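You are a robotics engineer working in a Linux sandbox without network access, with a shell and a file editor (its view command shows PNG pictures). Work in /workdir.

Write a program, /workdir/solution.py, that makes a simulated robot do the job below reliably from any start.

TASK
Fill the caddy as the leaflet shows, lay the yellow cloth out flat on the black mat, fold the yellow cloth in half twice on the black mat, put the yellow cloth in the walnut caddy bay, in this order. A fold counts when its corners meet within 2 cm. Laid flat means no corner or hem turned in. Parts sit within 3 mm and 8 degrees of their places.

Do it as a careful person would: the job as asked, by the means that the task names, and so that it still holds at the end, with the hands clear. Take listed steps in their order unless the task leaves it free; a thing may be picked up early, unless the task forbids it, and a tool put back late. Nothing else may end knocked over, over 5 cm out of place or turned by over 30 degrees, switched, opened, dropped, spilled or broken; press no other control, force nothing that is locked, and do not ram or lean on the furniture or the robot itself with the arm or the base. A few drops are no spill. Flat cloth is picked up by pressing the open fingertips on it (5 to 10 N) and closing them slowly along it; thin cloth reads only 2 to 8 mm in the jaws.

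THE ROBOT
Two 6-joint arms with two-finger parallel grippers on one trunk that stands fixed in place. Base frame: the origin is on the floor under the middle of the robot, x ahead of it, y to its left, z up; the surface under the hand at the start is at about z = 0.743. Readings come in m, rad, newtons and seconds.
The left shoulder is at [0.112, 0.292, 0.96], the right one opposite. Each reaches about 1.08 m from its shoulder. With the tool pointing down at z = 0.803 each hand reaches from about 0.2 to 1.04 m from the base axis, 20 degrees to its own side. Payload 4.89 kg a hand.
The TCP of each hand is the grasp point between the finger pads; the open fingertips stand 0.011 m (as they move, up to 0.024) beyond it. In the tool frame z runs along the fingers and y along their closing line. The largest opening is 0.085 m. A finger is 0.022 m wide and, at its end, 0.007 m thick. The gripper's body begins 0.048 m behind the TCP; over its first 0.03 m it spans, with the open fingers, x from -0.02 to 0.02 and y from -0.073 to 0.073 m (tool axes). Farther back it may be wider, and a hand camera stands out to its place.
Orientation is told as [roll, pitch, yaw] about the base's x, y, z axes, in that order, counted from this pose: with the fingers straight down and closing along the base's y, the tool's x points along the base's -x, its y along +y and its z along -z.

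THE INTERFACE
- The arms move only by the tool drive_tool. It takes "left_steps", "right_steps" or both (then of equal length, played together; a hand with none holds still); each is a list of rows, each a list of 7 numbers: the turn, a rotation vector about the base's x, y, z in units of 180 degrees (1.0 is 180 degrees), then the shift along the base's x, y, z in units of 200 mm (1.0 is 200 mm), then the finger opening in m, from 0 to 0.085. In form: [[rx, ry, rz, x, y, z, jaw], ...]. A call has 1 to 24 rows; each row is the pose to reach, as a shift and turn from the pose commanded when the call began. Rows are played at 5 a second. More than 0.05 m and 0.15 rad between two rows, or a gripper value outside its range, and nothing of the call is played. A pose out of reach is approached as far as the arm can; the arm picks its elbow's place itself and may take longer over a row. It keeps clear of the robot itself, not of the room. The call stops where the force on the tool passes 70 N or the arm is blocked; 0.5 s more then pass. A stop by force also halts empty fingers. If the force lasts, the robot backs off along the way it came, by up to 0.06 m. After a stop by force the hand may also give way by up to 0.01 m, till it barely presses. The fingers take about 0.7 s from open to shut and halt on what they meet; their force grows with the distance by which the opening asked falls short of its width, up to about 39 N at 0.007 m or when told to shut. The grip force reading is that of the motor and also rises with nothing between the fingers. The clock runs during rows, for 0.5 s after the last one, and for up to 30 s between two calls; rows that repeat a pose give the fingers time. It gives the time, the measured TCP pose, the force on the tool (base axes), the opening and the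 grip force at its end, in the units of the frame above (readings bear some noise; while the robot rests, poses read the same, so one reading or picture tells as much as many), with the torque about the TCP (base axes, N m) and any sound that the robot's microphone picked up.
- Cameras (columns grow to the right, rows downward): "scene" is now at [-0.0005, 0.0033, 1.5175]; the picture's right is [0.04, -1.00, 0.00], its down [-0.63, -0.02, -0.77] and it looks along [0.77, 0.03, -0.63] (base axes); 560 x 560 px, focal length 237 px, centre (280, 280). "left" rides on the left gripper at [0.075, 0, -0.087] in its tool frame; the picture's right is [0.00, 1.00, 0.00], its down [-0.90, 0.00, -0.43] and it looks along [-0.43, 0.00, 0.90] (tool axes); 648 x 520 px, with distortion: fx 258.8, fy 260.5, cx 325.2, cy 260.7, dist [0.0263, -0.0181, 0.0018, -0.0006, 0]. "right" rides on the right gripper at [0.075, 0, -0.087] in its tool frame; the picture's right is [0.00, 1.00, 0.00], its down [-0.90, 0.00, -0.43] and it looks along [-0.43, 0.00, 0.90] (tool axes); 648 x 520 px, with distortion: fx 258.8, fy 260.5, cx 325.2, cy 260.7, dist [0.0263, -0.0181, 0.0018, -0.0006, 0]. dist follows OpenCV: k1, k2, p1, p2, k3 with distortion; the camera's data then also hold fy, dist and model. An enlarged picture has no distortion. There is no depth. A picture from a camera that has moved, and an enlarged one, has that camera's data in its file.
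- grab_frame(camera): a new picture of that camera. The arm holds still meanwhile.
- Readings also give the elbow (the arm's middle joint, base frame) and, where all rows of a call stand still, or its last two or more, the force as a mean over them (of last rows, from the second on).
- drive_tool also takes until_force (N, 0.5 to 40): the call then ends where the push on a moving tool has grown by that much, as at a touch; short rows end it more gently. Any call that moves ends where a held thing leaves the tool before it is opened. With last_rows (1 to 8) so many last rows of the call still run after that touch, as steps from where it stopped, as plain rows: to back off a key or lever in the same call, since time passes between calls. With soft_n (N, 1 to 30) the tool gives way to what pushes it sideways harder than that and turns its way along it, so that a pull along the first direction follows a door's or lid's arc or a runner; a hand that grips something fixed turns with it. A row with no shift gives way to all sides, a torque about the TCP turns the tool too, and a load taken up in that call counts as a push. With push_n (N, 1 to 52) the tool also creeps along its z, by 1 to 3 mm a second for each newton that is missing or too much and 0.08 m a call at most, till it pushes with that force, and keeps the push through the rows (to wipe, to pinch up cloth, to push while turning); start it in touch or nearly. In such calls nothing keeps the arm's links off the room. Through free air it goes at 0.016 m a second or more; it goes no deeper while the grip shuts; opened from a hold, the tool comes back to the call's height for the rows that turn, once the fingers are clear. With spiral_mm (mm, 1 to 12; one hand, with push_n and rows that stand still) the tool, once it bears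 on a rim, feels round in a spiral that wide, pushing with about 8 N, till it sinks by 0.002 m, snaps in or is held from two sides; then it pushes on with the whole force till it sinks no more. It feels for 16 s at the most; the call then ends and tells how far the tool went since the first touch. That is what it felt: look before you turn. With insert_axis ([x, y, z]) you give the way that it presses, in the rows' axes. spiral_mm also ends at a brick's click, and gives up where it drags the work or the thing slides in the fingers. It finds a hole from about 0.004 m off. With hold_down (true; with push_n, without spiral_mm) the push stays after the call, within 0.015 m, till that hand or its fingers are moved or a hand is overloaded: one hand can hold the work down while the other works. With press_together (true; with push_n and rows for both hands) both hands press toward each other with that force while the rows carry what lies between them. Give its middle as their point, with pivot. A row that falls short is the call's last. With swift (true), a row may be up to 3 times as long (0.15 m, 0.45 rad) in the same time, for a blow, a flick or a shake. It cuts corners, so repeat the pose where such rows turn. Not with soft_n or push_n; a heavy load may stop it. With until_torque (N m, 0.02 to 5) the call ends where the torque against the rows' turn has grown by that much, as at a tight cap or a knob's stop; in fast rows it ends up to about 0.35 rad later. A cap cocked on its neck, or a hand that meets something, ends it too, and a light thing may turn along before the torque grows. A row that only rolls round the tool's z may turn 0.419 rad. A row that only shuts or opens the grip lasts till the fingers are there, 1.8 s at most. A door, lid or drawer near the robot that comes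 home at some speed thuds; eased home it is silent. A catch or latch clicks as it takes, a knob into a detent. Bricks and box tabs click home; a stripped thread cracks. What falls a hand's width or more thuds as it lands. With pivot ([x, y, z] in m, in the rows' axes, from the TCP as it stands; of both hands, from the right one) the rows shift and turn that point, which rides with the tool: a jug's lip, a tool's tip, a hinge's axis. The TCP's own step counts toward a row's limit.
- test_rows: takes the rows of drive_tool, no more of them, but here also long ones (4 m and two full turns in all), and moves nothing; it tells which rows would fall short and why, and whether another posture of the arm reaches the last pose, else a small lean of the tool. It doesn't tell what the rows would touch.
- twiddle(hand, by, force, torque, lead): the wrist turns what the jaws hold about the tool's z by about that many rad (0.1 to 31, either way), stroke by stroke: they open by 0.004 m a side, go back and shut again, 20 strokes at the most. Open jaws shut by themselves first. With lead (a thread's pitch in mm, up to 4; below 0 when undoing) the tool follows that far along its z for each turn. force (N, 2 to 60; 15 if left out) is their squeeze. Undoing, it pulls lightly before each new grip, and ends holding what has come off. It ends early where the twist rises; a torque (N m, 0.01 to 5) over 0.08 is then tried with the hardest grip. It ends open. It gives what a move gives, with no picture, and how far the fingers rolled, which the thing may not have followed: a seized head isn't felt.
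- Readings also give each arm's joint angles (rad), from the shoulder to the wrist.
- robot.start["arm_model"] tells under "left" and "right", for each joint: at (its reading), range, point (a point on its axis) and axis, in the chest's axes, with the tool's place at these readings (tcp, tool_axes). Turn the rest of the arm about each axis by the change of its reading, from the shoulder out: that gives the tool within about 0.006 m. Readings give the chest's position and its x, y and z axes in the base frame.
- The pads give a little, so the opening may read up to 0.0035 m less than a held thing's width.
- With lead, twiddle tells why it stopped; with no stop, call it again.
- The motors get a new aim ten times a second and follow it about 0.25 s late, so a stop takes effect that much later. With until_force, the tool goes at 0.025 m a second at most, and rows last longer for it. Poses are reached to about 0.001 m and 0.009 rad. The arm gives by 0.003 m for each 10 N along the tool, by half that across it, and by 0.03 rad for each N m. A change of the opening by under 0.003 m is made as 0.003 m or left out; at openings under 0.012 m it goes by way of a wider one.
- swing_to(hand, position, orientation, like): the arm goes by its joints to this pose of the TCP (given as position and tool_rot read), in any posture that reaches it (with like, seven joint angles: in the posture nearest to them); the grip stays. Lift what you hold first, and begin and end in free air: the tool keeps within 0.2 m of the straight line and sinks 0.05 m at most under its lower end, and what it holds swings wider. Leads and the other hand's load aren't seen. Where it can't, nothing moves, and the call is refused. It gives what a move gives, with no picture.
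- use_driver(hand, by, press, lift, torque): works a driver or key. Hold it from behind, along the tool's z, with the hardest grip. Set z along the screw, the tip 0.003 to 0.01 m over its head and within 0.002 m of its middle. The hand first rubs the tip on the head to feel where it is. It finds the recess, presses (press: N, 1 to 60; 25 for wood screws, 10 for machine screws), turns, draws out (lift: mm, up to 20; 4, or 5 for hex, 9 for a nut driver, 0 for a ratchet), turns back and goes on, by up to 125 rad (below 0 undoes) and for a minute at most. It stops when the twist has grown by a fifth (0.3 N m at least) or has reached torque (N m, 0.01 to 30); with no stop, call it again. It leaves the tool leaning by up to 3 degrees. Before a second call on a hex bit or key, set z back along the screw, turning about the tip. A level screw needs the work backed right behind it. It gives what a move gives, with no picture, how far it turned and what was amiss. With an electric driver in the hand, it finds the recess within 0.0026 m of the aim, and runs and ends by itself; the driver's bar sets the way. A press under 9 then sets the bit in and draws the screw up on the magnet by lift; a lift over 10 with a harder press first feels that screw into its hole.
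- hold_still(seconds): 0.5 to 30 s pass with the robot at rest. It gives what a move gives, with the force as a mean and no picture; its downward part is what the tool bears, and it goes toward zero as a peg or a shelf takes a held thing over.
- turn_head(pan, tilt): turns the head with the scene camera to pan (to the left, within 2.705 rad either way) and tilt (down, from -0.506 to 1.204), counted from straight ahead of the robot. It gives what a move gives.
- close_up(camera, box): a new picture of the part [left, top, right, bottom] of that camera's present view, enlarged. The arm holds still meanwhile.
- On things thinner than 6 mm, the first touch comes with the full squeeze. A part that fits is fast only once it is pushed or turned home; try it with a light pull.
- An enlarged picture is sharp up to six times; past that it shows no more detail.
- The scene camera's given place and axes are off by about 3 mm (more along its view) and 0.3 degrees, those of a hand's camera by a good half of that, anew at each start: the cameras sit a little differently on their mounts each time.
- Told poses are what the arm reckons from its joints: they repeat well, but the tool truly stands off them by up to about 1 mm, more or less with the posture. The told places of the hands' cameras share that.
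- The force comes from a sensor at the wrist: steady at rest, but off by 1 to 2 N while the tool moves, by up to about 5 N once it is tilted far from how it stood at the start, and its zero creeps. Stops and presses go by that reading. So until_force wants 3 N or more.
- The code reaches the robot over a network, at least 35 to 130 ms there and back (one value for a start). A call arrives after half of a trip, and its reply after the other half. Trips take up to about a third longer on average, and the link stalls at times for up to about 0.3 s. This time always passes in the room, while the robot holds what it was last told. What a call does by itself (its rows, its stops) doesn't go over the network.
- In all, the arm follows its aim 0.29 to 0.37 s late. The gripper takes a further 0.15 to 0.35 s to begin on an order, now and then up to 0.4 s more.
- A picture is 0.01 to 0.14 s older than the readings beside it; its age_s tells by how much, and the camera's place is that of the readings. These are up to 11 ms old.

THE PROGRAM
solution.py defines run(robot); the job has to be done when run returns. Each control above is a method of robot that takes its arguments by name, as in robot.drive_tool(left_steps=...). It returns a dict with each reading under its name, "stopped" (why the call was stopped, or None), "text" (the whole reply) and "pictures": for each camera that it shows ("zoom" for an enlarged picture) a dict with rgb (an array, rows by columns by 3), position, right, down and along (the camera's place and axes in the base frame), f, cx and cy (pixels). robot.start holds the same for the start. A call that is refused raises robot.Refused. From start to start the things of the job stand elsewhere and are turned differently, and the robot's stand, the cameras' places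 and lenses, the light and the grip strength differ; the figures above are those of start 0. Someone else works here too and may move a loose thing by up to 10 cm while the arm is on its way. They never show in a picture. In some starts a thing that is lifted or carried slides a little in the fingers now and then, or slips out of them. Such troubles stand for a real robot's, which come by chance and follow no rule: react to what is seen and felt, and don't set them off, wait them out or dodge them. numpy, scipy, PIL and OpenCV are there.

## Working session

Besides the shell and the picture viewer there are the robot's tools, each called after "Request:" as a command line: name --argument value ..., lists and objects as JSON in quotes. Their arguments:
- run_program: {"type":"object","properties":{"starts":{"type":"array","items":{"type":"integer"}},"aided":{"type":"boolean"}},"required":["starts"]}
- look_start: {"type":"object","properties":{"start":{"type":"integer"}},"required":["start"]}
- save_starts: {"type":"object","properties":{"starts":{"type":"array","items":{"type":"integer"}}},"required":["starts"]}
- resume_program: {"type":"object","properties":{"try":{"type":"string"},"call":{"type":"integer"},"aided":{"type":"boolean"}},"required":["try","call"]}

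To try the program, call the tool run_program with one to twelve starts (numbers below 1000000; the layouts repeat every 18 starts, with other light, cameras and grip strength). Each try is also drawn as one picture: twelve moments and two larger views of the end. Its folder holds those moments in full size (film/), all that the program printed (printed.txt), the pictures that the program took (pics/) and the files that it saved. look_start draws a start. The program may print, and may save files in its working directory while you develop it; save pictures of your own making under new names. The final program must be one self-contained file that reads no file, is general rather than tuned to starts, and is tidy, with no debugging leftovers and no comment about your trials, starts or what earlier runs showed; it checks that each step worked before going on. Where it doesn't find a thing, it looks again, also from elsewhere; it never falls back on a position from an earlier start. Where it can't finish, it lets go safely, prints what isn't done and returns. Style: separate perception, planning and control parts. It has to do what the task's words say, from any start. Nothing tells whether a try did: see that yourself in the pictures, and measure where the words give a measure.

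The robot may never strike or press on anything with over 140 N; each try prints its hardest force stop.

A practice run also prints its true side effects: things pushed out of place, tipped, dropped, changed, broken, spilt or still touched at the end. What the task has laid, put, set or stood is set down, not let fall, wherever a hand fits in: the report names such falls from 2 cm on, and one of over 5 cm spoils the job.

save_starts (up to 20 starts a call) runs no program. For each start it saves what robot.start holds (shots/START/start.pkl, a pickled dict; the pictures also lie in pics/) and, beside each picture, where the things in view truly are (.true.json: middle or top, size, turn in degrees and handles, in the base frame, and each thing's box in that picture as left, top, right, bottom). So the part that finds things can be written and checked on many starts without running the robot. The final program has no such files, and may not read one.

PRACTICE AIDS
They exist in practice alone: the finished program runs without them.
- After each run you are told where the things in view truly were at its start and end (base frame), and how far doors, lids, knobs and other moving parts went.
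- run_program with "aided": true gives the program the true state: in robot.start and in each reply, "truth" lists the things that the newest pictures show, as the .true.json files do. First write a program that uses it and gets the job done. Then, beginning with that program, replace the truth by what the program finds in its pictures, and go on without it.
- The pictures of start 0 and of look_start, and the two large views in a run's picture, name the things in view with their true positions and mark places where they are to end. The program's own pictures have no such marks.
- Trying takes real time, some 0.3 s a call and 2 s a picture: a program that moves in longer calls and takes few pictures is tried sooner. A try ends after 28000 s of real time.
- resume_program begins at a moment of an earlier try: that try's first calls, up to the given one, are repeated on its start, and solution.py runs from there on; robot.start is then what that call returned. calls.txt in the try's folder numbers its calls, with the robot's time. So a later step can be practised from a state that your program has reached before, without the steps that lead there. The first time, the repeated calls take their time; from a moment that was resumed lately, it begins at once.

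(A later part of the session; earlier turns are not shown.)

```bash
cd /workdir; cat src/b4_cloth.py
```

```text
# =============================================================================
# Perception: the cloth
# =============================================================================

def cloth_mask(view, palest=-0.42):
    """Where a picture shows the yellow cloth, also where it is so bright that its red is clipped."""
    red, blue, _ = colours(view)
    yellow = (blue < palest) & (red > 0.03) & (red < 0.1 - 0.28 * blue) & (red < 0.33)
    glaring = (view.rgb[..., 0] > 238) & (blue < -0.33) & (red < 0.1)
    return cv2.morphologyEx((yellow | glaring).astype(np.uint8), cv2.MORPH_CLOSE, np.ones((5, 5), np.uint8))


def mottle(light, inside, finest):
    """The fine pattern of a picture at even contrast, in the part that counts."""
    def blur(image, sigma):
        return cv2.GaussianBlur(image * inside, (0, 0), sigma) / (cv2.GaussianBlur(inside, (0, 0), sigma) + 1e-4)

    detail = blur(light, finest) - blur(light, 3.5 * finest)
    return inside * detail / np.sqrt(blur(detail ** 2, 4.3 * finest) + 1e-5)


def weave(view):
    """The cloth's mottle, the part of the picture where it counts, and the cloth's mask."""
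    mask = cloth_mask(view) * (1 if view.hidden is None else 1 - view.hidden)
    inside = cv2.erode(mask, np.ones((5, 5), np.uint8)).astype(np.float32)
    return np.dstack([mottle(view.shades[..., :2].mean(2), inside, 0.85), inside, mask.astype(np.float32)])


def largest_patch(mask):
    count, labels, stats, _ = cv2.connectedComponentsWithStats(mask.astype(np.uint8))
    return labels == (1 + np.argmax(stats[1:, cv2.CC_STAT_AREA]) if count > 1 else -1)


def disc(radius):
    return cv2.getStructuringElement(cv2.MORPH_ELLIPSE, (2 * radius + 1,) * 2)


class Relief:
    """The cloth from above, matched between two pictures: where it lies, and how high above the ground."""

    def __init__(self, views, bench, centre, half):
        self.views, self.grid = views, Grid.around(centre, half, 0.0015)
        feet = self.grid.points(0.0)
        self.ground = ground_z(bench, feet[..., :2])
        levels = TABLE_Z + np.concatenate([np.arange(-0.001, 0.02, 0.001), np.arange(0.02, 0.075, 0.0018)])
        weaves = [weave(view) for view in views]
        scores = np.array([self._match(weaves, z) for z in levels])
        best = scores.max(0)
        sure = best > max(0.3, 0.55 * np.median(best[best > 0.3]) if best.max() > 0.3 else 0.0)
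        self.mask = largest_patch(ndimage.binary_fill_holes(cv2.morphologyEx(
            cv2.morphologyEx(sure.astype(np.uint8), cv2.MORPH_OPEN, disc(1)), cv2.MORPH_CLOSE, disc(4))))
        nearest = ndimage.distance_transform_edt(~sure, return_distances=False, return_indices=True)
        top = ndimage.median_filter(levels[scores.argmax(0)][tuple(nearest)], 5)
        self.top = ndimage.gaussian_filter(top, 2)
        self.height = np.where(self.mask, top - self.ground, 0.0).astype(np.float32)
        self.seen = np.all([view.shows(view.project(self.grid.points(MAT_Z)), 3) for view in views], axis=0)
        contours, _ = cv2.findContours(self.mask.astype(np.uint8), cv2.RETR_EXTERNAL, cv2.CHAIN_APPROX_NONE)
        self.outline = even_loop(self.grid.to_xy(contours[0][:, 0]), 0.002) if contours else np.zeros((0, 2))

    def _match(self, weaves, z):
        coarse = Grid(self.grid.low, self.grid.low + self.grid.step * (np.array(self.grid.shape) + 8), self.grid.step * 8)
        cells = np.float32(np.indices(self.grid.shape)[::-1].transpose(1, 2, 0) / 8)
        first, second = (sample(image, cv2.remap(np.float32(view.project(coarse.points(z))), cells, None, cv2.INTER_LINEAR))
                         for view, image in zip(self.views, weaves))
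        both = first[..., 1] * second[..., 1]
        sums = cv2.GaussianBlur(np.dstack([first[..., 0] * second[..., 0], first[..., 0] ** 2 * both, second[..., 0] ** 2 * both]),
                                (0, 0), 3.0)
        likeness = sums[..., 0] / np.sqrt(sums[..., 1] * sums[..., 2] + 0.001)
        return np.where(np.minimum(first[..., 2], second[..., 2]) > 0.5, likeness, -1.0).astype(np.float32)

    @property
    def share(self):
        """The area covered, as a share of the whole cloth's."""
        return float(self.mask.sum()) * (self.grid.step / CLOTH_SIDE) ** 2

    @property
    def is_cut_off(self):
        return bool(np.any(self.mask & ~ndimage.binary_erosion(self.seen, iterations=3)))

    @property
    def middle(self):
        return self.grid.to_xy(ndimage.center_of_mass(self.mask)[::-1])

    def at(self, image, xy):
        return sample(image.astype(np.float32), self.grid.to_pixels(xy))

    def surface(self, xy):
        return self.at(self.top, xy)

    def heights(self, xy):
        """The cloth's heights at those of these places that it covers."""
        inside = self.at(self.mask, xy) > 0.99
        return self.at(self.height, xy)[inside] if inside.any() else np.zeros(1)


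def even_loop(points, step):
    """A closed line, smoothed and marked at even steps, running counterclockwise."""
    points = ndimage.gaussian_filter1d(points, 1.2, axis=0, mode="wrap")
    points = points if cv2.contourArea(np.float32(points), oriented=True) > 0 else points[::-1]
    loop = np.vstack([points, points[:1]])
    marks = np.concatenate([[0.0], np.cumsum(np.linalg.norm(np.diff(loop, axis=0), axis=1))])
    return np.column_stack([np.interp(np.arange(0, marks[-1], step), marks, column) for column in loop.T])


@dataclass
class Corner:
    """A point that sticks out of the cloth's outline, its two edges, and how unlike a free flat corner it is."""
    tip: np.ndarray
    edges: np.ndarray
    angle: float
    height: float
    flaw: float

    @property
    def inward(self):
        return unit(self.edges.sum(0))


def find_corners(relief):
    """The corners of the cloth's outline, the cleanest first."""
    outline, reach = relief.outline, 22
    if len(outline) < 4 * reach:
        return []
    sharpness = sum(np.sum((np.roll(outline, k, 0) + np.roll(outline, -k, 0) - 2 * outline) * inward_normals(outline), 1) / k
                    for k in (5, 10, 18))
    corners = []
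    for index in np.flatnonzero((sharpness == ndimage.maximum_filter1d(sharpness, 21, mode="wrap")) & (sharpness > 0.003)):
        tip = outline[index]
        sides = [outline[(index + way * np.arange(3, reach)) % len(outline)] for way in (1, -1)]
        edges = np.array([unit(side[-6:].mean(0) - side[:3].mean(0)) for side in sides])
        crooked = max(np.abs((side - side.mean(0)) @ across(edge)).max() for side, edge in zip(sides, edges))
        angle = (bearing(edges[1]) - bearing(edges[0])) % (2 * np.pi)
        steps = np.arange(0.003, 0.045, 0.003)
        wedge = tip + np.array([a * edges[0] + b * edges[1] for a in steps for b in steps if a + b < 0.055])
        if angle > 2.6 or relief.at(relief.seen, tip + np.array([heading(a) * 0.012 for a in range(6)])).min() < 0.5:
            continue
        heights = relief.heights(wedge)
        height = float(np.percentile(heights, 80))
        blunt = max(np.abs((tip - side.mean(0)) @ across(edge)) for side, edge in zip(sides, edges))
        flaw = abs(angle - np.pi / 2) / 0.4 + crooked / 0.004 + blunt / 0.006 + max(0.0, height - 0.003) / 0.006
        corners.append(Corner(tip, edges, float(angle), height, float(flaw)))
    return sorted(corners, key=lambda corner: corner.flaw)


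def inward_normals(outline):
    tangents = np.roll(outline, -4, 0) - np.roll(outline, 4, 0)
    return tangents[:, ::-1] * (-1, 1) / np.maximum(np.linalg.norm(tangents, axis=1, keepdims=True), 1e-9)


@dataclass
class Hem:
    """A straight stretch of the cloth's outline, with the cloth on its left."""
    ends: np.ndarray
    share: float

    @property
    def length(self):
        return dist(*self.ends)

    @property
    def along(self):
        return unit(self.ends[1] - self.ends[0])

    @property
    def inward(self):
        return across(self.along)


def find_hems(relief, shortest=0.19):
    """The long straight stretches that bound the cloth."""
    outline = relief.outline
    depths = outline @ heading(np.radians(np.arange(360)))
    weights = np.exp(-((depths.max(0) - depths) / 0.005) ** 2)
    support = weights.sum(0)
    hems = []
    for index in np.flatnonzero((support == ndimage.maximum_filter1d(support, 51, mode="wrap")) & (support > 25)):
        along = heading(np.radians(index + 90))
        near = outline[depths[:, index] > depths[:, index].max() - 0.009]
        line = np.average(outline, axis=0, weights=weights[:, index])
        stations = (near - line) @ along
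        if np.ptp(stations) > shortest:
            hems.append(Hem(line + np.outer([stations.min(), stations.max()], along), len(near) * 0.002 / np.ptp(stations)))
    return hems


@dataclass
class Square:
    """Where the cloth would lie if it were flat, the points of it nearest the four corners, and its gaps by side."""
    pose: Pose
    tips: np.ndarray
    gaps: np.ndarray

    @property
    def corners(self):
        return self.pose.to_base(corners_of((0, 0), (CLOTH_SIDE, CLOTH_SIDE), 0.0))[:, :2]

    def outward(self, side):
        return heading(bearing(self.pose.axes[:, 0]) + (side - 1) * np.pi / 2)


def fit_square(relief, doubt):
    """The square of the cloth's size that holds its outline and touches it along the greatest length.

    The edge that faces along the plane vector doubt counts for less.
    """
    outline = relief.outline
    weights = 1 - 0.6 * np.maximum(-inward_normals(outline) @ doubt, 0)
    rough = np.radians(cv2.minAreaRect(np.float32(outline))[2])
    fits = []
    for angle in rough + np.radians(np.arange(-12, 12.1, 0.5)):
        score, centre = 0.0, np.zeros(2)
        for axis in (heading(angle), heading(angle + np.pi / 2)):
            places = outline @ axis
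            middles = (places.min() + places.max()) / 2 + np.arange(-0.07, 0.07, 0.0005)
            beyond = np.abs(places - middles[:, None]) - CLOTH_SIDE / 2
            scores = np.sum(weights * np.exp(-(beyond / 0.003) ** 2) - 3 * (beyond > 0.005), axis=1)
            score, centre = score + scores.max(), centre + axis * middles[scores.argmax()]
        fits.append((score, level_pose(*centre, wrap(angle, np.pi / 2))))
    pose = max(fits, key=lambda fit: fit[0])[1]
    corners = pose.to_base(corners_of((0, 0), (CLOTH_SIDE, CLOTH_SIDE), 0.0))[:, :2]
    sides = np.linspace(corners, np.roll(corners, -1, 0), 41, axis=1)
    tips = outline[np.argmax(outline @ (corners - pose.p[:2]).T, axis=0)]
    return Square(pose, tips, spatial.cKDTree(outline).query(sides)[0])


def is_flat(square, relief):
    return relief.share > 0.99 and square.gaps[:, 0].max() < 0.008 and square.gaps.max() < 0.013


def is_on_mat(points, mat, overhang=0.002):
    return bool(np.all(np.abs(mat.to_local(np.insert(points, 2, 0.0, axis=1))[:, :2]) < MAT_SIDE / 2 + overhang))


def is_in_bay(points, caddy):
    return bool(np.all(np.abs(caddy.to_local(np.insert(points, 2, 0.0, axis=1))[:, :2] - BAY_CENTRE) < np.array(BAY_SIZE) / 2 + 0.012))


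def corner_near(view, frame, expected, height=0.001):
    """The outline's corner near a point of a frame, from its two edges, which run along the axes this high over the mat."""
    mask, signs, corner = cloth_mask(view, palest=-0.25).astype(np.float32), np.sign(expected), []
    for axis in range(2):
        depths, insets = np.meshgrid(np.arange(-0.04, 0.04, 0.00025), np.linspace(0.01, 0.04, 9))
        points = expected + signs * np.dstack([depths, -insets])[..., ::1 - 2 * axis]
        covered = sample(mask, view.project(frame.to_base(np.insert(points, 2, MAT_Z + height, axis=2))))
        corner.append(expected[axis] + signs[axis] * (np.median(covered.sum(1)) * 0.00025 - 0.04))
    return np.array(corner)


def flat_corners(relief, square):
    """The exact corners of the flat cloth, counterclockwise."""
    local = [np.mean([corner_near(view, square.pose, expected) for view in relief.views], axis=0)
             for expected in corners_of((0, 0), (CLOTH_SIDE, CLOTH_SIDE), 0.0)[:, :2]]
    return square.pose.to_base(np.insert(local, 2, 0.0, axis=1))[:, :2]


def weave_map(views, frame, centre, half, surface):
    """The cloth's mottle round a point of a frame, at a millimetre a pixel; surface gives the cloth's z at any places."""
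    points = frame.to_base(Grid.around(centre, half, 0.001).points(0.0))
    points[..., 2] = surface(points[..., :2])
    maps = []
    for view in views:
        pixels = view.project(points)
        inside = cv2.erode(np.float32(sample(np.float32(cloth_mask(view, palest=-0.25)), pixels) > 0.9), np.ones((3, 3)))
        light = cv2.GaussianBlur(view.shades[..., :2].mean(2), (0, 0), 0.35 * dist(pixels[0, 0], pixels[0, 1]))
        maps.append(mottle(sample(light, pixels), inside, 0.7))
    total = np.sum(maps, axis=0)
    return np.float32(total / np.sqrt(np.sum(total ** 2) / (np.count_nonzero(total) + 1) + 1e-6))


@dataclass
class Pattern:
    """The relief of the flat cloth, its corners and the way it faces: by their mottle the corners are known again."""
    relief: Relief
    corners: np.ndarray
    yaw: float = 0.0

    def turned(self, angle):
        return replace(self, yaw=self.yaw + angle)

    def corner_near(self, views, frame, expected, surface):
        """The corner of the topmost layer near a point of a frame, with whose axes it runs; or None.

        A square at the corner is matched together with a strip along either edge, since a wrinkle may cross the other.
        """
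        signs = np.sign(expected)
        seen = weave_map(views, frame, expected - 0.045 * signs, 0.08, surface)
        corner = self.corners[np.argmax(self.corners @ turn_z(self.yaw)[:2, :2] @ signs)]
        patches = [weave_map(self.relief.views, level_pose(*corner, self.yaw + skew), -0.045 * signs, 0.04, self.relief.surface)
                   for skew in np.linspace(-0.25, 0.25, 17)]
        depths = np.abs(Grid.around(-0.045 * signs, 0.04, 0.001).points(0.0)[..., :2])
        square, *strips = (np.all(depths < size, axis=2) for size in ((0.035, 0.035), (0.029, 0.075), (0.075, 0.029)))
        weights = [np.float32(square / square.sum() + strip / strip.sum()) / 2 for strip in strips]
        scores = np.max([cv2.matchTemplate(seen, patch * weight, cv2.TM_CCORR) for patch in patches for weight in weights], axis=0)
        note('match', score=round(float(scores.max()), 2))
        return expected + np.argwhere(scores == scores.max())[0] * 0.001 - 0.04 if scores.max() > 0.33 else None


@dataclass
class Stack:
    """The box round the folded cloth and the share of it that is covered.

    The open corners lie toward +x and +y of the box, spread so far apart; opposite, the creases meet in the apex.
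    """
    pose: Pose
    size: np.ndarray
    fill: float
    spread: float
    apex: np.ndarray

    @property
    def corners(self):
        return self.pose.to_base(corners_of((0, 0), self.size, 0.0))[:, :2]

    @property
    def is_a_quarter(self):
        return bool(np.all(np.abs(self.size - CLOTH_SIDE / 2) < 0.016)) and self.fill > 0.9


def outermost(relief, frame, near, ways):
    """The cloth's points near a point of a frame that stick out the most along each of these ways."""
    points = Grid.around(near, 0.035, 0.0005).points(0.0)
    places = frame.to_base(points)
    places[..., 2] = relief.at(relief.ground, frame.p) + 0.005
    covered = np.min([sample(np.float32(cloth_mask(view)), view.project(places)) for view in relief.views], axis=0) > 0.5
    xy = np.vstack([points[largest_patch(covered)][:, :2], near - 0.035 * np.sign(near)])
    return xy[np.argmax(xy @ np.transpose(ways), axis=0)]


def measure_stack(relief, pattern, facing):
    """The stack whose box faces about this way; pattern is that of its topmost layer.

    The corners of the lower layers count as far as they stick out.
    """
    yaw = facing + wrap(np.radians(cv2.minAreaRect(np.float32(relief.outline))[2]) - facing, np.pi / 2)
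    low, high = np.percentile(relief.outline @ turn_z(yaw)[:2, :2], (3, 97), axis=0)
    pose, size = level_pose(*turn_z(yaw)[:2, :2] @ (low + high) / 2, yaw), high - low
    tips = outermost(relief, pose, size / 2, [(1.0, 0.3), (0.3, 1.0)])
    apex = outermost(relief, pose, -size / 2, [(-1.0, -1.0)])[0]
    top = pattern.corner_near(relief.views, pose, size / 2, relief.surface)
    note('stack', top=top is not None and (top * 1000).round().tolist(), tips=(tips * 1000).round().tolist(), apex=((apex + size / 2) * 1000).round().tolist(),
         true=[(pose.to_local(c)[:2] * 1000).round().tolist() for c in SPY[0].things.get('yellow cloth', {}).get('own_corners', [])])
    spread = np.inf if top is None else spatial.distance.pdist([top, *tips]).max()
    return Stack(pose, size, relief.share * CLOTH_SIDE ** 2 / np.prod(size), spread, pose.to_base([*apex, 0.0])[:2])
```

```bash
cd /workdir; cat src/b9zz_plan_fold.py src/f_cloth.py; cat t_r3.py
```

```text
# =============================================================================
# Planning: folding the cloth and laying it into the bay
# =============================================================================
# The folds are planned in a level frame whose origin lies between the fingertips as the first fold ends. Its x runs
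# from the crease to the open edge and its y to the left.

HEM_INSET = 0.014
HALF_SPAN = CLOTH_SIDE / 2 - HEM_INSET
HALVED = np.array([[0.133, CLOTH_SIDE / 2 + 0.002], [0.133, -CLOTH_SIDE / 2 - 0.002]])
CREASE_GRIP, CORNER_GRIP = np.array([0.004, 0.02 - HALF_SPAN]), np.array([-0.013, 0.02])
FOLD_SITES = ((-0.12, 0.025), (-0.14, 0.022), (-0.158, 0.015), (-0.095, 0.025), (-0.07, 0.028), (-0.04, 0.028), (-0.025, 0.028))
SCOOP_GAP = 0.002


def tips_at(xy, z, axes, jaw=0.0):
    """The pose with the fingertips so high over a point of the mat."""
    return Pose(at_height(xy, MAT_Z + z) - axes[:, 2] * fingertip_reach(jaw), axes)


def scoop_at(xy, z, axes, jaw):
    """The pose of a leaning hand with the edge of its lower pad over a point, and that finger so high over the mat."""
    side, reach = -np.sign(axes[2, 1]), fingertip_reach(jaw)
    drop = min((axes @ [x * FINGER_WIDTH / 2, side * (jaw / 2 + FINGER_THICKNESS), reach])[2] for x in (-1, 1))
    return Pose(at_height(xy - (axes @ [0.0, side * jaw / 2, reach])[:2], MAT_Z + z - drop), axes)


def within_reach(arm, pose):
    """The pose leaned about its fingertips, away from the shoulder, as far as the reach asks."""
    return pose if arm.spare(pose) > 0.006 else over_fingertips(arm, fingertips(pose), *yaw_and_lean(pose.axes))


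def placed(steps, frame, arms):
    """Steps given in a frame, in the base frame."""
    return [replace(step, ways={hand: [within_reach(arms[hand], frame @ pose) for pose in way] for hand, way in step.ways.items()})
            for step in steps]


def halving():
    """Lets the cloth hang doubled from the middles of its side hems, lays it down toward the robot, and lifts it again."""
    def ways(*stages):
        return {hand: [tips_at((x, OUTWARD[hand] * HALF_SPAN), z, tool_axes(-OUTWARD[hand] * np.pi / 2, (lean, 0.0)))
                       for x, z, lean in stages] for hand in HANDS}

    return [Step(ways((0.225, 0.17, 0.0)), settle=2, holding=HANDS),
            Step(ways((0.21, 0.14, 0.1), (0.13, 0.105, 0.3), (0.06, 0.06, 0.55), (0.0, 0.016, 0.8)), settle=1, holding=HANDS),
            Step(ways((0.08, 0.1, 0.4)), holding=HANDS)]


def taking_hem(corner):
    """Takes both layers of the halved cloth's right-hand hem, at the crease and near the open corner at this place.

    The right hand lifts the crease for the left one to take it over. The left one then lifts the hem, so that the right
    hand can get a finger under both layers and follow them to their corner.
    """
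    straight, mirrored, sideways = tool_axes(-np.pi / 2, (0.8, 0.0)), tool_axes(np.pi / 2, (0.8, 0.0)), tool_axes(0.0, (0.0, 0.7))
    fanned = turn(-0.8 * straight[:, 1] * np.sign(straight[2, 1])) @ straight
    lifted = tips_at((0.002, -HALF_SPAN), 0.028, mirrored)
    backed = lifted.shifted(-0.045 * mirrored[:, 2])
    raised = tips_at(CREASE_GRIP + (0.011, 0.0), 0.05, straight)
    entry, grip = np.array([0.054, corner[1]]), corner + CORNER_GRIP
    return [
        Step({}, {LEFT: 0.02}, settle=3),
        Step({LEFT: [tips_at((-0.04, HALF_SPAN), 0.024, straight)], RIGHT: [lifted]}, holding=(RIGHT,)),
        Step({LEFT: [scoop_at(CREASE_GRIP + (-0.049, 0.036), 0.004, fanned, 0.03)]}, {LEFT: 0.03}, 0.15, 1),
        Step({LEFT: [scoop_at(CREASE_GRIP + (0.0, 0.016), SCOOP_GAP, fanned, 0.03)]}, speed=0.06, settle=1),
        Step({}, {RIGHT: 0.02}, settle=3),
        Step({RIGHT: [backed]}),
        Step({RIGHT: [backed.shifted(np.array([0.0, -0.06, 0.05])), scoop_at(entry - (0.0, 0.07), 0.06, sideways, 0.04)]},
             {RIGHT: 0.04}, 0.22),
        Step({LEFT: [scoop_at(CREASE_GRIP, SCOOP_GAP, straight, 0.03)]}, speed=0.06, settle=1),
        Step({LEFT: [tips_at(CREASE_GRIP, 0.012, straight)]}, {LEFT: 0.0}, settle=2, holding=(LEFT,)),
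        Step({LEFT: [raised], RIGHT: [scoop_at(entry - (0.0, 0.025), 0.03, sideways, 0.04)]}, speed=0.08, settle=1, holding=(LEFT,)),
        Step({RIGHT: [scoop_at(entry - (0.0, 0.008), SCOOP_GAP + 0.001, sideways, 0.04),
                      scoop_at(entry + (0.0, 0.022), SCOOP_GAP, sideways, 0.04)]}, speed=0.05, settle=1),
        Step({LEFT: [raised, tips_at(CREASE_GRIP, 0.02, straight)],
              RIGHT: [scoop_at(grip - (back, 0.0), SCOOP_GAP, sideways, 0.04) for back in (0.03, 0.0)]}, speed=0.05, settle=1),
        Step({RIGHT: [tips_at(grip, 0.012, sideways)]}, {RIGHT: 0.0}, settle=2, holding=HANDS),
    ]


def turning_over(corners):
    """Turns the hem held over like a page, till the right of these two open corners lies on the left one.

    The first step ends with the hem in the air and the left corner in the right hand's view.
    """
    def arc(start, end, height, angle):
        return start + (end - start) * (1 - np.cos(angle)) / 2, 0.018 + height * dist(start, end) / 2 * np.sin(angle)

    crease_end = CREASE_GRIP * (1, 0) + corners[0] - (HALVED[0, 0], 0.042)
    corner_end = corners[0] + (CORNER_GRIP[0] + 0.004, -0.04)
    angles = np.linspace(0, np.pi, 13)[1:]
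    left = [tips_at(*arc(CREASE_GRIP, crease_end, 0.85, angle), tool_axes(angle - np.pi / 2, (0.8 + 0.45 * np.sin(angle), 0.0)))
            for angle in angles]
    right = [tips_at(*arc(corners[1] + CORNER_GRIP, corner_end, 0.9, angle), tool_axes(0.0, (0.0, max(0.0, 0.7 * (1 - angle / 1.9)))))
             for angle in angles]
    return [
        Step({LEFT: left[:8], RIGHT: right[:8]}, speed=0.08, settle=1, holding=HANDS),
        Step({LEFT: left[8:], RIGHT: right[8:]}, speed=0.08, settle=1, holding=HANDS),
        Step({RIGHT: [right[-1].shifted(np.array([0.0, 0.02, 0.0]))]}, {LEFT: 0.02, RIGHT: 0.04}, 0.035, 1),
        Step({LEFT: [left[-1].shifted(np.array([-0.04, 0.0, 0.008]))], RIGHT: [right[-1].shifted(np.array([0.0, 0.02, 0.03]))]}, speed=0.06),
    ]


def fold_frames(arms, mat, obstacles):
    """The frames in which both folds can be made clear of the things, each with its stages, the handiest first."""
    found, script = [], halving()[:2] + taking_hem(HALVED[1]) + turning_over(HALVED)
    for site in FOLD_SITES:
        frame = mat @ level_pose(*site, 0.0)
        stages = stages_of(placed(script, frame, arms))
        if all(room(arms[hand], hand_body(jaw), pose, obstacles, girth=0.055) > 0.002
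               for stage in stages for hand, (pose, jaw) in stage.items()) and all(
                capsule_gap(*(arms[hand].capsules(*stage[hand]) for hand in HANDS)) > 0.004 for stage in stages):
            leaning = max(dist(stage[hand][0].axes[:, 2], frame.axes @ wanted[hand][0].axes[:, 2])
                          for stage, wanted in zip(stages, stages_of(script)) for hand in HANDS)
            found.append((round(leaning, 2), frame, stages))
    return [option[1:] for option in sorted(found, key=lambda option: option[0])]


def plan_halving_holds(arms, corners, obstacles):
    """Holds on the middles of the two hems of the flat cloth that face the most to the left and the right; or None."""
    middles = (corners + np.roll(corners, -1, 0)) / 2
    for side in np.argsort(-middles[:, 1])[:2]:
        holds = []
        for hand, hem in zip(HANDS, (side, (side + 2) % 4)):
            inward = unit(corners.mean(0) - middles[hem])
            pinch = Pinch(middles[hem] + HEM_INSET * inward, across(inward), inward, MAT_Z, 0.004, 0.0, CREASE_JAW)
            pose = fingertip_pose(arms[hand], pinch.spot, MAT_Z, bearing(inward), pinch.jaw)
            if pose is not None and room(arms[hand], hand_body(pinch.jaw), pose, obstacles) > 0.004:
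                holds.append(Hold(hand, pinch, pose, 0.0, 0.0))
        if len(holds) == 2:
            return holds
    return None


def plan_apex_hold(arm, stack, depth):
    """A hold this deep behind the stack's apex, with both fingertips on the mat beside it, so that it takes every layer."""
    inward = heading(bearing(stack.pose.axes[:, 0]) + np.pi / 4)
    pinch = Pinch(stack.apex + depth * inward, across(inward), inward, MAT_Z, 0.01, 0.0, 2 * depth + FINGER_WIDTH + 0.014)
    pose = fingertip_pose(arm, pinch.spot, MAT_Z, bearing(-inward), pinch.jaw)
    return pose and Hold(RIGHT, pinch, pose, np.pi, 0.0)


def stowing(arm, pinch, caddy):
    """Lets the stack hang from its apex, which keeps its layers even, and lays it down along the bay's diagonal."""
    def along(origin, way, yaw, *stages):
        return {RIGHT: [within_reach(arm, tips_at(origin + shift * way, z, tool_axes(yaw))) for shift, z in stages]}

    def over_bay(*stages):
        return along(caddy.to_base([*BAY_CENTRE, 0.0])[:2], heading(final), final, *stages)

    final = bearing(caddy.axes[:, 0]) - np.pi / 4
    lift = along(pinch.spot, pinch.inward, bearing(-pinch.inward), (0.02, 0.07), (0.08, 0.16), (0.13, 0.24))
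    return [Step(lift, speed=0.12, settle=1, holding=(RIGHT,)),
            Step(over_bay((-0.15, 0.24)), speed=0.15, settle=3, holding=(RIGHT,)),
            Step(over_bay((-0.135, 0.19), (-0.06, 0.125), (0.02, 0.07), (0.065, 0.035), (0.088, 0.008)), settle=1, holding=(RIGHT,)),
            Step({}, {RIGHT: 0.045}, settle=4),
            Step(over_bay((0.088, 0.14)))]


# =============================================================================
# The job, third stage: laying the cloth out flat
# =============================================================================

STROKE_JAW, STROKE_FORCE = 0.008, 4


def gaze(rig, hand, spot, lean, distance):
    """The pose from which a hand's camera looks past its fingers at a spot on the mat."""
    axes = tool_axes(-OUTWARD[hand] * np.pi / 2, lean)
    eye = at_height(spot, MAT_Z) - distance * axes @ unit([-0.12, 0.0, 1.0])
    return Pose(eye - axes @ rig.mount[hand].p, axes)


def scan(rig, world, hand, spot, half=0.24, distance=0.46):
    """The relief of the cloth round a spot, from two pictures of a free hand's camera."""
    arm = rig.arm[hand]
    outward = heading(arm.azimuth(at_height(spot, MAT_Z)))
    for extra in np.arange(0.0, 0.9, 0.04):
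        poses = [gaze(rig, hand, spot, outward * extra + (side * 0.13, 0.0), distance) for side in (1, -1)]
        if arm.reaches(*poses) and all(rig.gap({hand: (pose, MAX_JAW)}) > 0.03 for pose in poses):
            break
    views = []
    for pose in sorted(poses, key=lambda pose: dist(pose.p, rig.aim[hand].p)):
        rig.move({hand: [risen(rig, hand, TRAVEL_Z), pose]}, jaw=MAX_JAW, speed=0.24, spin=0.72, settle=2)
        views.append(rig.zoom(hand, corners_of(spot[:2], (1.7 * half, 1.7 * half), MAT_Z)))
    return Relief(views, world.bench, spot, half)


def locate_cloth(rig, world):
    """The middle of the cloth as the scene camera sees it."""
    step_aside(rig, *HANDS)
    table = world.bench.mat.to_base(corners_of((0.1, 0.0), (0.7, 1.25), TABLE_Z))
    view = rig.zoom("scene", table)
    patch = largest_patch(cloth_mask(view) & silhouette(view, level_pose(0, 0, 0), [table], grow=15))
    if patch.sum() < 150:
        raise Unfinished("the cloth was not found")
    return view.on_plane(np.argwhere(patch)[:, ::-1], MAT_Z + 0.01).mean(0)[:2]


def has_cloth(rig, hand):
    return rig.jaw[hand] == 0 and rig.width(hand) > 0.0007


def run_script(rig, steps):
    """Plays steps one after the other. Returns whether none was stopped and the cloth stayed in the hands."""
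    for step in steps:
        stopped = rig.perform(step)
        if stopped or not all(has_cloth(rig, hand) for hand in step.holding):
            note('script', step=[s is step for s in steps].index(True), stopped=stopped, w=[rig.width(h) for h in HANDS])
            return False
    return True


def pinch_up(rig, holds):
    """Presses the open fingertips on the cloth and closes them along it. Returns whether all these hands got it."""
    ways = {}
    for hold in holds:
        hand, rig.jaw[hold.hand] = hold.hand, hold.pinch.jaw
        over = lifted_to(rig.arm[hand], hold.pose, TRAVEL_Z - 0.03)
        ways[hand] = [risen(rig, hand, TRAVEL_Z - 0.03), over, hold.pose.raised(hold.pinch.top + 0.02)]
    if rig.move(ways) or rig.move({hold.hand: hold.pose.raised(0.008) for hold in holds}, speed=0.06):
        return False
    shares = (1, 1, 1, 1, 1, *np.linspace(1, 0, 7)[1:], 0, 0)
    rig.play({hold.hand: [(rig.aim[hold.hand], hold.pinch.jaw * share) for share in shares] for hold in holds}, push_n=7)
    note('pinch', w=[(h.hand, rig.width(h.hand), round((rig.pose(h.hand).p[2] - h.pose.p[2]) * 1000, 1), round(h.pinch.flaw, 1)) for h in holds])
    rig.move({hold.hand: [rig.aim[hold.hand].raised(rise) for rise in (0.0025, 0.003, 0.0035, 0.03)] for hold in holds}, speed=0.1)
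    return all(has_cloth(rig, hold.hand) for hold in holds)


def release(rig, world, *hands):
    """Lets the cloth go and draws these hands clear; cloth that hangs high is first lowered onto the mat."""
    high = {hand: rig.aim[hand] for hand in hands if has_cloth(rig, hand) and fingertips(rig.aim[hand])[2] > MAT_Z + 0.085}
    if high:
        shift = at_height(world.bench.mat.p, MAT_Z + 0.05) - np.mean([fingertips(pose) for pose in high.values()], axis=0)
        rig.move({hand: [within_reach(rig.arm[hand], pose.shifted(shift * (1, 1, drop))) for drop in (0, 1)]
                  for hand, pose in high.items()}, speed=0.12)
    rig.set_jaws(hands, 0.03, rows=3)
    backed = {hand: rig.aim[hand].shifted(-0.035 * rig.aim[hand].axes[:, 2]) for hand in hands}
    rig.move({hand: [pose, lifted_to(rig.arm[hand], pose, pose.p[2] + 0.04)] for hand, pose in backed.items()}, speed=0.15)


def carry(rig, path, speed):
    """Leads both hands through a path of pose pairs. Returns whether they got there with the cloth."""
    return run_script(rig, [Step({hand: [poses[hand] for poses in path] for hand in HANDS}, speed=speed, holding=HANDS)])


def drag_out(rig, world, hold):
    """Lets the cloth hang from one hand and draws it out over the mat, toward that hand's side."""
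    hand, mat, arm = hold.hand, world.bench.mat, rig.arm[hold.hand]
    tail, head = (mat.to_base([x, y * OUTWARD[hand], 0.0])[:2] for x, y in ((0.05, -0.15), (-0.1, 0.2)))
    yaw = bearing(tail - head) + hold.twist
    start = over_fingertips(arm, at_height(fingertips(rig.aim[hand]), MAT_Z + 0.3), yaw_and_lean(rig.aim[hand].axes)[0])
    path = [over_fingertips(arm, at_height(tail + share * (head - tail), MAT_Z + z), yaw)
            for share, z in ((0.0, 0.42), (0.05, 0.38), (0.55, 0.19), (1.0, 0.07))]
    step_aside(rig, *(other for other in HANDS if other != hand))
    rig.move({hand: [start, path[0]]}, speed=0.22, settle=2)
    note('hanging', F=rig.force(hand).round().tolist(), w=rig.width(hand))
    if has_cloth(rig, hand):
        rig.move({hand: path[1:]}, speed=0.16)
    return tail + 0.3 * (head - tail)


def stretch(rig):
    """Draws the hands apart till the cloth between them is taut. Returns their span."""
    line = unit(rig.aim[LEFT].p - rig.aim[RIGHT].p) * (1, 1, 0)
    room_left = (CLOTH_SIDE * 1.42 - hands_span(rig)) / 2
    rig.move({hand: rig.aim[hand].shifted(line * OUTWARD[hand] * room_left) for hand in HANDS}, speed=0.025, until_force=3.5)
    return hands_span(rig)


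def hands_span(rig):
    return dist(*(fingertips(rig.pose(hand)) for hand in HANDS))


def lay(rig, world, plan):
    """Lifts the cloth by two holds, stretches it if it is slack, and draws it down over the mat.

    Returns the span held; None where the cloth was not laid.
    """
    mat, arms = world.bench.mat, rig.arm
    if not carry(rig, raising_path(arms, rig.aim, mat.p, HANG_Z), speed=0.2):
        return None
    span = hands_span(rig)
    if plan.slack:
        span = stretch(rig) - 0.014
        turned = pair_poses(arms, mat.p, np.pi / 2, span, HANG_Z, plan.yaws(span))
        if path_is_clear(arms, [rig.aim, turned], world.obstacles()) and not carry(rig, [turned], speed=0.22):
            return None
        span = stretch(rig) - 0.004
    steps = plan_laying(arms, rig.aim, plan, span, mat, world.obstacles())
    note('stretched', span=round(span, 3), w=[rig.width(h) for h in HANDS], way=plan.way, steps=bool(steps))
    return span if steps and all(has_cloth(rig, hand) for hand in HANDS) and run_script(rig, steps) else None


def stroke(rig, presses):
    """Presses the nearly shut fingertips lightly on something and draws it along."""
    ways = {hand: [risen(rig, hand, TRAVEL_Z - 0.03), lifted_to(rig.arm[hand], press.pose, TRAVEL_Z - 0.05),
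                   press.pose.raised(press.top + 0.015)] for hand, press in presses.items()}
    touches = {hand: press.pose.raised(0.005) for hand, press in presses.items()}
    if not (rig.move(ways, jaw=STROKE_JAW) or rig.move(touches, speed=0.06)):
        count = int(max(np.linalg.norm(press.shift) for press in presses.values()) / 0.02) + 2
        paths = [np.linspace(press.tautening, press.shift, count) for press in presses.values()]
        starts = {hand: rig.aim[hand].p for hand in presses}
        for goals in zip(*paths):
            if any(abs(rig.force(hand)[2] / STROKE_FORCE - 1) > 0.45 for hand in presses):
                rig.play({hand: [(rig.aim[hand], STROKE_JAW)] * 4 for hand in presses}, push_n=STROKE_FORCE)
            rig.move({hand: Pose(at_height(starts[hand] + goal, rig.aim[hand].p[2]), rig.aim[hand].axes)
                      for hand, goal in zip(presses, goals)}, speed=0.025, until_force=15)
            note('leg', F=('S' if rig.reading['stopped'] else '') + '/'.join('%d,%d' % (np.hypot(*rig.force(h)[:2]), rig.force(h)[2]) for h in presses))
    rig.move({hand: risen(rig, hand, MAT_Z + 0.12) for hand in presses})


def survey_cloth(rig, world, spot, hands=HANDS):
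    """The cloth's relief, seen by the nearest of these hands: round a spot, or else wherever the cloth is found."""
    for _ in range(3):
        viewer = min(hands, key=lambda hand: dist(rig.arm[hand].base[:2], spot))
        step_aside(rig, *(hand for hand in hands if hand != viewer))
        relief = scan(rig, world, viewer, spot)
        if relief.share < 0.03:
            spot = locate_cloth(rig, world)
        elif relief.is_cut_off and dist(relief.middle, spot) > 0.04:
            spot = relief.middle
        else:
            return relief
    raise Unfinished("the cloth could not be seen well")


def open_up(rig, world, relief, anchor, doubt):
    """One step from a heap toward an open cloth.

    Returns the hold that is kept, if any, where the cloth lies, and the way in which its edge last held faces.
    """
    free = [hand for hand in HANDS if anchor is None or hand != anchor.hand]
    anchor = anchor and replace(anchor, pose=rig.aim[anchor.hand], cost=0.0)
    plan, singles = plan_opening(rig.arm, relief, anchor, doubt, world.bench.mat, world.obstacles())
    chosen = [plan.holds[hand] for hand in free] if plan else [
        hold for hold in singles if rig.gap({hold.hand: (hold.pose, PINCH_JAW)}) > 0.015][:1]
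    note(('pair' if plan.holds[LEFT].pinch.jaw == PINCH_JAW else 'hem') if plan else 'kite', relief=relief, pinches=[hold.pinch for hold in chosen], cost=plan and round(plan.cost, 1))
    step_aside(rig, *(hand for hand in free if hand not in [hold.hand for hold in chosen]))
    if not chosen or not pinch_up(rig, chosen):
        release(rig, world, *(free if chosen else HANDS))
        tried = unit(np.mean([hold.pinch.spot for hold in chosen], axis=0) - relief.middle) if chosen else doubt
        return anchor if chosen else None, relief.middle, tried
    if plan:
        span = lay(rig, world, plan)
        chosen = sorted((hold for hold in plan.holds.values() if has_cloth(rig, hold.hand)), key=lambda hold: hold.pinch.flaw)
        if span or len(chosen) != 1:
            keep = chosen[0] if chosen and span and span > CLOTH_SIDE else None
            release(rig, world, *(hand for hand in HANDS if keep is None or hand != keep.hand))
            return keep, world.bench.mat.p[:2], np.array([plan.way, 0.0])
    elif anchor is not None:
        release(rig, world, anchor.hand)
    spot = drag_out(rig, world, chosen[0])
    return chosen[0] if has_cloth(rig, chosen[0].hand) else None, spot, np.zeros(2)


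def spread_out(rig, world, rounds=50):
    """Lays the cloth out flat on the mat. Returns its pattern."""
    mat, obstacles = world.bench.mat, world.obstacles()
    anchor, spot, lack, doubt = None, locate_cloth(rig, world), np.inf, np.zeros(2)
    for _ in range(rounds):
        relief = survey_cloth(rig, world, spot, [hand for hand in HANDS if anchor is None or hand != anchor.hand])
        presses = None
        if anchor is None and relief.share > 0.55:
            square = fit_square(relief, doubt)
            if is_flat(square, relief) and is_on_mat(square.corners, mat):
                note('flat', relief=relief, gaps=[int(g * 1000) for g in square.gaps.max(1)])
                return Pattern(relief, flat_corners(relief, square))
            if is_flat(square, relief):
                presses = plan_centring(rig.arm, relief, square, mat, obstacles)
            elif square.gaps.mean() < 0.9 * lack and square.gaps[:, 3:-3].max(1).min() < 0.012:
                presses = plan_stroke(rig.arm, relief, square, obstacles)
        if presses:
            note('stroke', relief=relief, gaps=[int(g * 1000) for g in square.gaps.max(1)], presses=presses)
            stroke(rig, presses)
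            spot, lack = mat.p[:2], square.gaps.mean()
        else:
            anchor, spot, doubt = open_up(rig, world, relief, anchor, doubt)
            lack = np.inf
    raise Unfinished("the cloth could not be laid flat")
from rp import *
import resource
def note(tag,**k):
    if tag=='stack': L.append(k)
    if tag=='match': L.append(k['score'])
dev.note=note
for f in sorted(glob.glob('runs/069_*/n*_folded.pkl')+glob.glob('runs/069_*/n*_stowed.pkl')+glob.glob('runs/07[1-9]_*/n*_folded.pkl')):
    d=os.path.dirname(f); n=int(os.path.basename(f)[1:4]); run=int(d[5:8])
    ps=[p for p in sorted(glob.glob(d+'/d*_frame.pkl')) if int(os.path.basename(p)[1:4])<=n]
    if run>=75: ps=glob.glob('runs/074_start0/d*_frame.pkl')
    if not ps or run in(77,78): continue
    views,c,half,bench,cl=pickle.load(open(f,'rb')); p=pickle.load(open(ps[-1],'rb')).turned(np.pi); L=[]
    T.things={'yellow cloth':cl}; r=Relief(views,bench,c,half); s=measure_stack(r,p,np.pi/2 if run==79 else 0); C=np.array(cl['own_corners'])
    print(f[5:-11],'true %2d/%2d est %4.0f'%(spatial.distance.pdist(C[:,:2]).max()*1000,spatial.distance.pdist(C).max()*1000,s.spread*1000),L[0],str(L[1]).replace('.0','').replace("'",'').replace(' ',''))
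print(resource.getrusage(0).ru_maxrss/1024)
```

```bash
cd /workdir; sed -i "s/glob.glob('runs\/069_\*\/n\*_folded.pkl')+glob.glob('runs\/069_\*\/n\*_stowed.pkl')+//" t_r3.py; timeout 200 python3 -u t_r3.py; cat t_r1.py rp.py; ls runs | tail -20
```

```text
071_start111/n086 true 13/16 est   15 0.56 {top:[73,72],tips:[[73,68],[62,78]],apex:[1,1],true:[[64,75],[72,64],[75,69],[70,65]]}
071_start111/n087 true 15/17 est   18 0.65 {top:[68,68],tips:[[77,65],[63,77]],apex:[4,3],true:[[65,74],[67,62],[78,67],[74,67]]}
071_start111/n088 true 13/13 est  inf 0.3 {top:False,tips:[[112,52],[76,70]],apex:[6,0],true:[[43,77],[48,64],[51,67],[51,68]]}
071_start111/n096 true 16/16 est   16 0.59 {top:[78,62],tips:[[76,60],[68,74]],apex:[1,1],true:[[75,59],[77,62],[75,60],[70,74]]}
071_start111/n097 true 17/17 est   19 0.63 {top:[75,68],tips:[[77,57],[68,74]],apex:[1,1],true:[[72,65],[78,60],[76,58],[70,74]]}
071_start111/n098 true 17/17 est   20 0.63 {top:[75,70],tips:[[77,57],[66,74]],apex:[1,2],true:[[72,67],[78,60],[76,58],[69,74]]}
071_start111/n099 true 17/17 est   19 0.6 {top:[76,70],tips:[[77,57],[68,74]],apex:[2,0],true:[[73,65],[78,60],[77,58],[69,74]]}
071_start111/n113 true 20/20 est   28 0.52 {top:[66,69],tips:[[75,65],[50,77]],apex:[-1,5],true:[[74,68],[76,66],[57,74],[65,62]]}
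071_start111/n114 true 21/21 est   10 0.55 {top:[72,63],tips:[[74,69],[70,73]],apex:[5,0],true:[[72,73],[75,70],[59,73],[69,55]]}
071_start111/n115 true 19/20 est    7 0.45 {top:[73,61],tips:[[74,64],[70,67]],apex:[3,1],true:[[72,67],[75,66],[59,67],[71,51]]}
071_start111/n116 true 19/19 est    7 0.46 {top:[73,60],tips:[[73,64],[70,66]],apex:[3,0],true:[[72,67],[75,66],[59,67],[70,51]]}
071_start111/n117 true 18/18 est   10 0.43 {top:[74,56],tips:[[73,64],[71,66]],apex:[3,0],true:[[72,67],[75,65],[60,67],[70,51]]}
071_start116/n073 true 12/14 est    2 0.59 {top:[75,70],tips:[[75,69],[74,71]],apex:[0,2],true:[[65,73],[71,66],[75,69],[75,66]]}
071_start116/n074 true 15/16 est   13 0.59 {top:[72,59],tips:[[77,71],[75,72]],apex:[7,1],true:[[66,73],[68,58],[76,71],[76,69]]}
071_start116/n075 true 146/276 est  inf 0.31 {top:False,tips:[[37,55],[28,73]],apex:[34,21],true:[[30,-71],[-11,-37],[104,55],[102,51]]}
074_start0/n001 true  7/ 9 est   10 0.72 {top:[78,69],tips:[[76,67],[70,75]],apex:[1,4],true:[[74,68],[70,74],[68,72],[72,74]]}
074_start0/n002 true 23/23 est   24 0.71 {top:[81,54],tips:[[79,51],[67,72]],apex:[5,1],true:[[79,53],[71,69],[67,69],[69,74]]}
075_start0/n000 true 32/32 est   35 0.76 {top:[79,52],tips:[[68,78],[62,82]],apex:[6,8],true:[[75,51],[62,81],[64,80],[69,82]]}
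076_start0/n000 true 14/15 est   11 0.68 {top:[80,64],tips:[[77,64],[72,72]],apex:[4,2],true:[[76,64],[72,71],[67,71],[67,74]]}
079_start0/n000 true 11/11 est   12 0.84 {top:[68,76],tips:[[75,69],[65,77]],apex:[5,5],true:[[65,74],[65,76],[72,72],[75,70]]}
171.94140625
from rp import *
R=Replay('073_start130'); mat=R.bench.mat
w=World(R.bench); frame=fold_frames(R.g.arm,mat,w.obstacles())[0][0]; print(frame.p-mat.p)
out={}
for tr,hs,st in ((725,[734],[(758,760),(768,770)]),(1123,[1132,1137,1141],[]),(1252,[1261,1265,1269],[]),(1359,[1368],[(1392,1394),(1402,1404)]),(1762,[1771,1775,1779],[]),(1845,[1854,1858,1862],[])):
    p,holds=R.pattern(tr); print(tr,'side',np.linalg.norm(p.corners-np.roll(p.corners,1,0),axis=1).round(3),'yaw %.2f'%p.yaw)
    for h in hs[:2]:
        R.g.zoom=lambda *a,**k:R.view(h); print(' ',h,open_corners(R.g,p,frame) is not None)
    for k,(a,b) in enumerate(st):
        spot=frame.to_base([0.06,CLOTH_SIDE/4,0])[:2] if k==0 else R.bench.caddy.to_base([*BAY_CENTRE,0])[:2]
        s=measure_stack(Relief([R.view(a),R.view(b)],R.bench,spot,0.15),p.turned(np.pi)); print(' ',a,s.size,round(s.fill,2),round(s.spread,4))
R=Replay('073_start126'); mat=R.bench.mat; frame=fold_frames(R.g.arm,mat,World(R.bench).obstacles())[0][0]
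for tr,st in ((667,[(700,702)]),(892,[(925,927),(935,937)])):
    p,_=R.pattern(tr)
    for k,(a,b) in enumerate(st):
        spot=frame.to_base([0.06,CLOTH_SIDE/4,0])[:2] if k==0 else R.bench.caddy.to_base([*BAY_CENTRE,0])[:2]
        s=measure_stack(Relief([R.view(a),R.view(b)],R.bench,spot,0.15),p.turned(np.pi)); print(' ',a,s.size,round(s.fill,2),round(s.spread,4))
"""offline replay of a self-contained run's pictures"""
import sys; sys.path.insert(0,'/workdir')
import dev
from dev import *
class Replay:
    def __init__(s,run):
        s.r=glob.glob('/workdir/runs/'+run)[0]; n=int(s.r.split('start')[1])
        s.pics=sorted(glob.glob(s.r+'/pics/*_zoom.png'),key=lambda f:int(os.path.basename(f).split('_')[0]))
        st=dict(pickle.load(open(f'/workdir/shots/{n%18}/start.pkl','rb')))
        st['pictures']={c:s.load(s.r+f'/pics/000_{c}.png') for c in ('scene','left','right')}
        s.start=st; g=s.g=Rig(s); it=iter(s.pics)
        g.move=lambda *a,**k:None; g.zoom=lambda cam,*a,**k:s.view(next(it),cam)
        s.bench=set_up(g)
    def load(s,f):
        d=json.load(open(f[:-4]+'.json')); d['rgb']=np.array(Image.open(f).convert('RGB')); return d
    def view(s,f,cam=None,jaw=0.085):
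        if isinstance(f,int): f=s.r+'/pics/%03d_zoom.png'%f
        d=s.load(f); g=s.g
        if cam is None: cam='scene' if d['position'][2]>1.45 else LEFT if d['right'][0]>0 else RIGHT
        raw=View(d,cam); v=raw.corrected(g.errors); v.gain=g.gains[cam]
        if cam in HANDS: v.hidden=own_hand_mask(v,raw.pose@g.mount[cam].inverse(),jaw)
        return v
    def before(s,n,k=2):
        ids=[int(os.path.basename(f).split('_')[0]) for f in s.pics]; i=ids.index(n); return ids[i-k:i]
    def pattern(s,tracked):
        r=Relief([s.view(i) for i in s.before(tracked)],s.bench,s.bench.mat.p[:2],0.24); sq=fit_square(r,np.zeros(2)); flat=Pattern(r,flat_corners(r,sq))
        holds=plan_halving_holds(s.g.arm,flat.corners,World(s.bench).obstacles())
        return flat.turned(bearing(holds[0].pinch.spot-holds[1].pinch.spot)-np.pi/2),holds
class T: things={}
dev.SPY[0]=T; T.truth=None
def note(tag,**k):
    if tag in('match','halved','stack'): print('  ',tag,{a:b for a,b in k.items() if a not in('picture','true')})
dev.note=note
069_start8
069_start9
070_start20
070_start22
070_start26
070_start27
071_start111
071_start116
071_start117
071_start121
072_start116
072_start121
073_start126
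073_start130
074_start0
075_start0
076_start0
077_start0
078_start0
079_start0
```

```bash
cd /workdir; sed -i "s/p.turned(np.pi)); print/p.turned(np.pi),0); print/" t_r1.py; timeout 250 python3 -u t_r1.py 2>&1 | grep -v "^   match" | cut -c1-170
```

```text
[-0.158   0.0155  0.    ]
725 side [0.302 0.298 0.301 0.3  ] yaw -0.03
   halved {'outer': [[140.0, 151.0], [135.0, -148.0]], 'tops': [[142.0, 150.0], [137.0, -152.0]]}
  734 False
   stack {'top': [70.0, 62.0], 'tips': [[79.0, 64.0], [75.0, 69.0]], 'apex': [8.0, 2.0]}
  758 [0.1583 0.1486] 0.97 0.0086
   stack {'top': [75.0, 57.0], 'tips': [[74.0, 61.0], [67.0, 68.0]], 'apex': [2.0, 2.0]}
  768 [0.148  0.1487] 0.96 0.0132
1123 side [0.301 0.299 0.298 0.303] yaw -0.04
   halved {'outer': [[139.0, 151.0], [137.0, -145.0]], 'tops': [[139.0, 150.0], [140.0, -148.0]]}
  1132 True
   halved {'outer': [[139.0, 151.0], [138.0, -145.0]], 'tops': [[140.0, 150.0], [140.0, -148.0]]}
  1137 True
1252 side [0.301 0.299 0.302 0.302] yaw -0.02
   halved {'outer': [[144.0, 154.0], [137.0, -149.0]], 'tops': [[146.0, 154.0], [138.0, -150.0]]}
  1261 False
   halved {'outer': [[137.0, 154.0], [137.0, -149.0]], 'tops': [[139.0, 154.0], [137.0, -150.0]]}
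  1265 True
1359 side [0.301 0.301 0.292 0.293] yaw -0.01
   halved {'outer': [[132.0, 151.0], [136.0, -150.0]], 'tops': [[131.0, 154.0], [136.0, -148.0]]}
  1368 True
   stack {'top': [73.0, 73.0], 'tips': [[75.0, 66.0], [71.0, 73.0]], 'apex': [0.0, 6.0]}
  1392 [0.1475 0.1531] 0.98 0.0081
   stack {'top': [82.0, 46.0], 'tips': [[71.0, 55.0], [56.0, 77.0]], 'apex': [2.0, 1.0]}
  1402 [0.1534 0.16  ] 0.95 0.0401
1762 side [0.296 0.298 0.3   0.298] yaw -0.01
   halved {'outer': [[138.0, 149.0], [137.0, -150.0]], 'tops': [[138.0, 150.0], [139.0, -152.0]]}
  1771 True
   halved {'outer': [[139.0, 150.0], [137.0, -150.0]], 'tops': [[139.0, 150.0], [139.0, -152.0]]}
  1775 True
1845 side [0.3   0.302 0.3   0.3  ] yaw -0.02
   halved {'outer': [[138.0, 152.0], [140.0, -146.0]], 'tops': [[136.0, 154.0], [140.0, -148.0]]}
  1854 True
   halved {'outer': [[138.0, 152.0], [140.0, -146.0]], 'tops': [[136.0, 154.0], [137.0, -150.0]]}
  1858 True
   stack {'top': [77.0, 65.0], 'tips': [[76.0, 65.0], [62.0, 76.0]], 'apex': [-1.0, 4.0]}
  700 [0.1491 0.1527] 0.98 0.0183
   stack {'top': False, 'tips': [[75.0, 66.0], [61.0, 74.0]], 'apex': [1.0, 0.0]}
  925 [0.1485 0.1455] 0.99 inf
   stack {'top': [65.0, 58.0], 'tips': [[80.0, 65.0], [59.0, 77.0]], 'apex': [12.0, 1.0]}
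  935 [0.1607 0.1523] 0.92 0.0249
```

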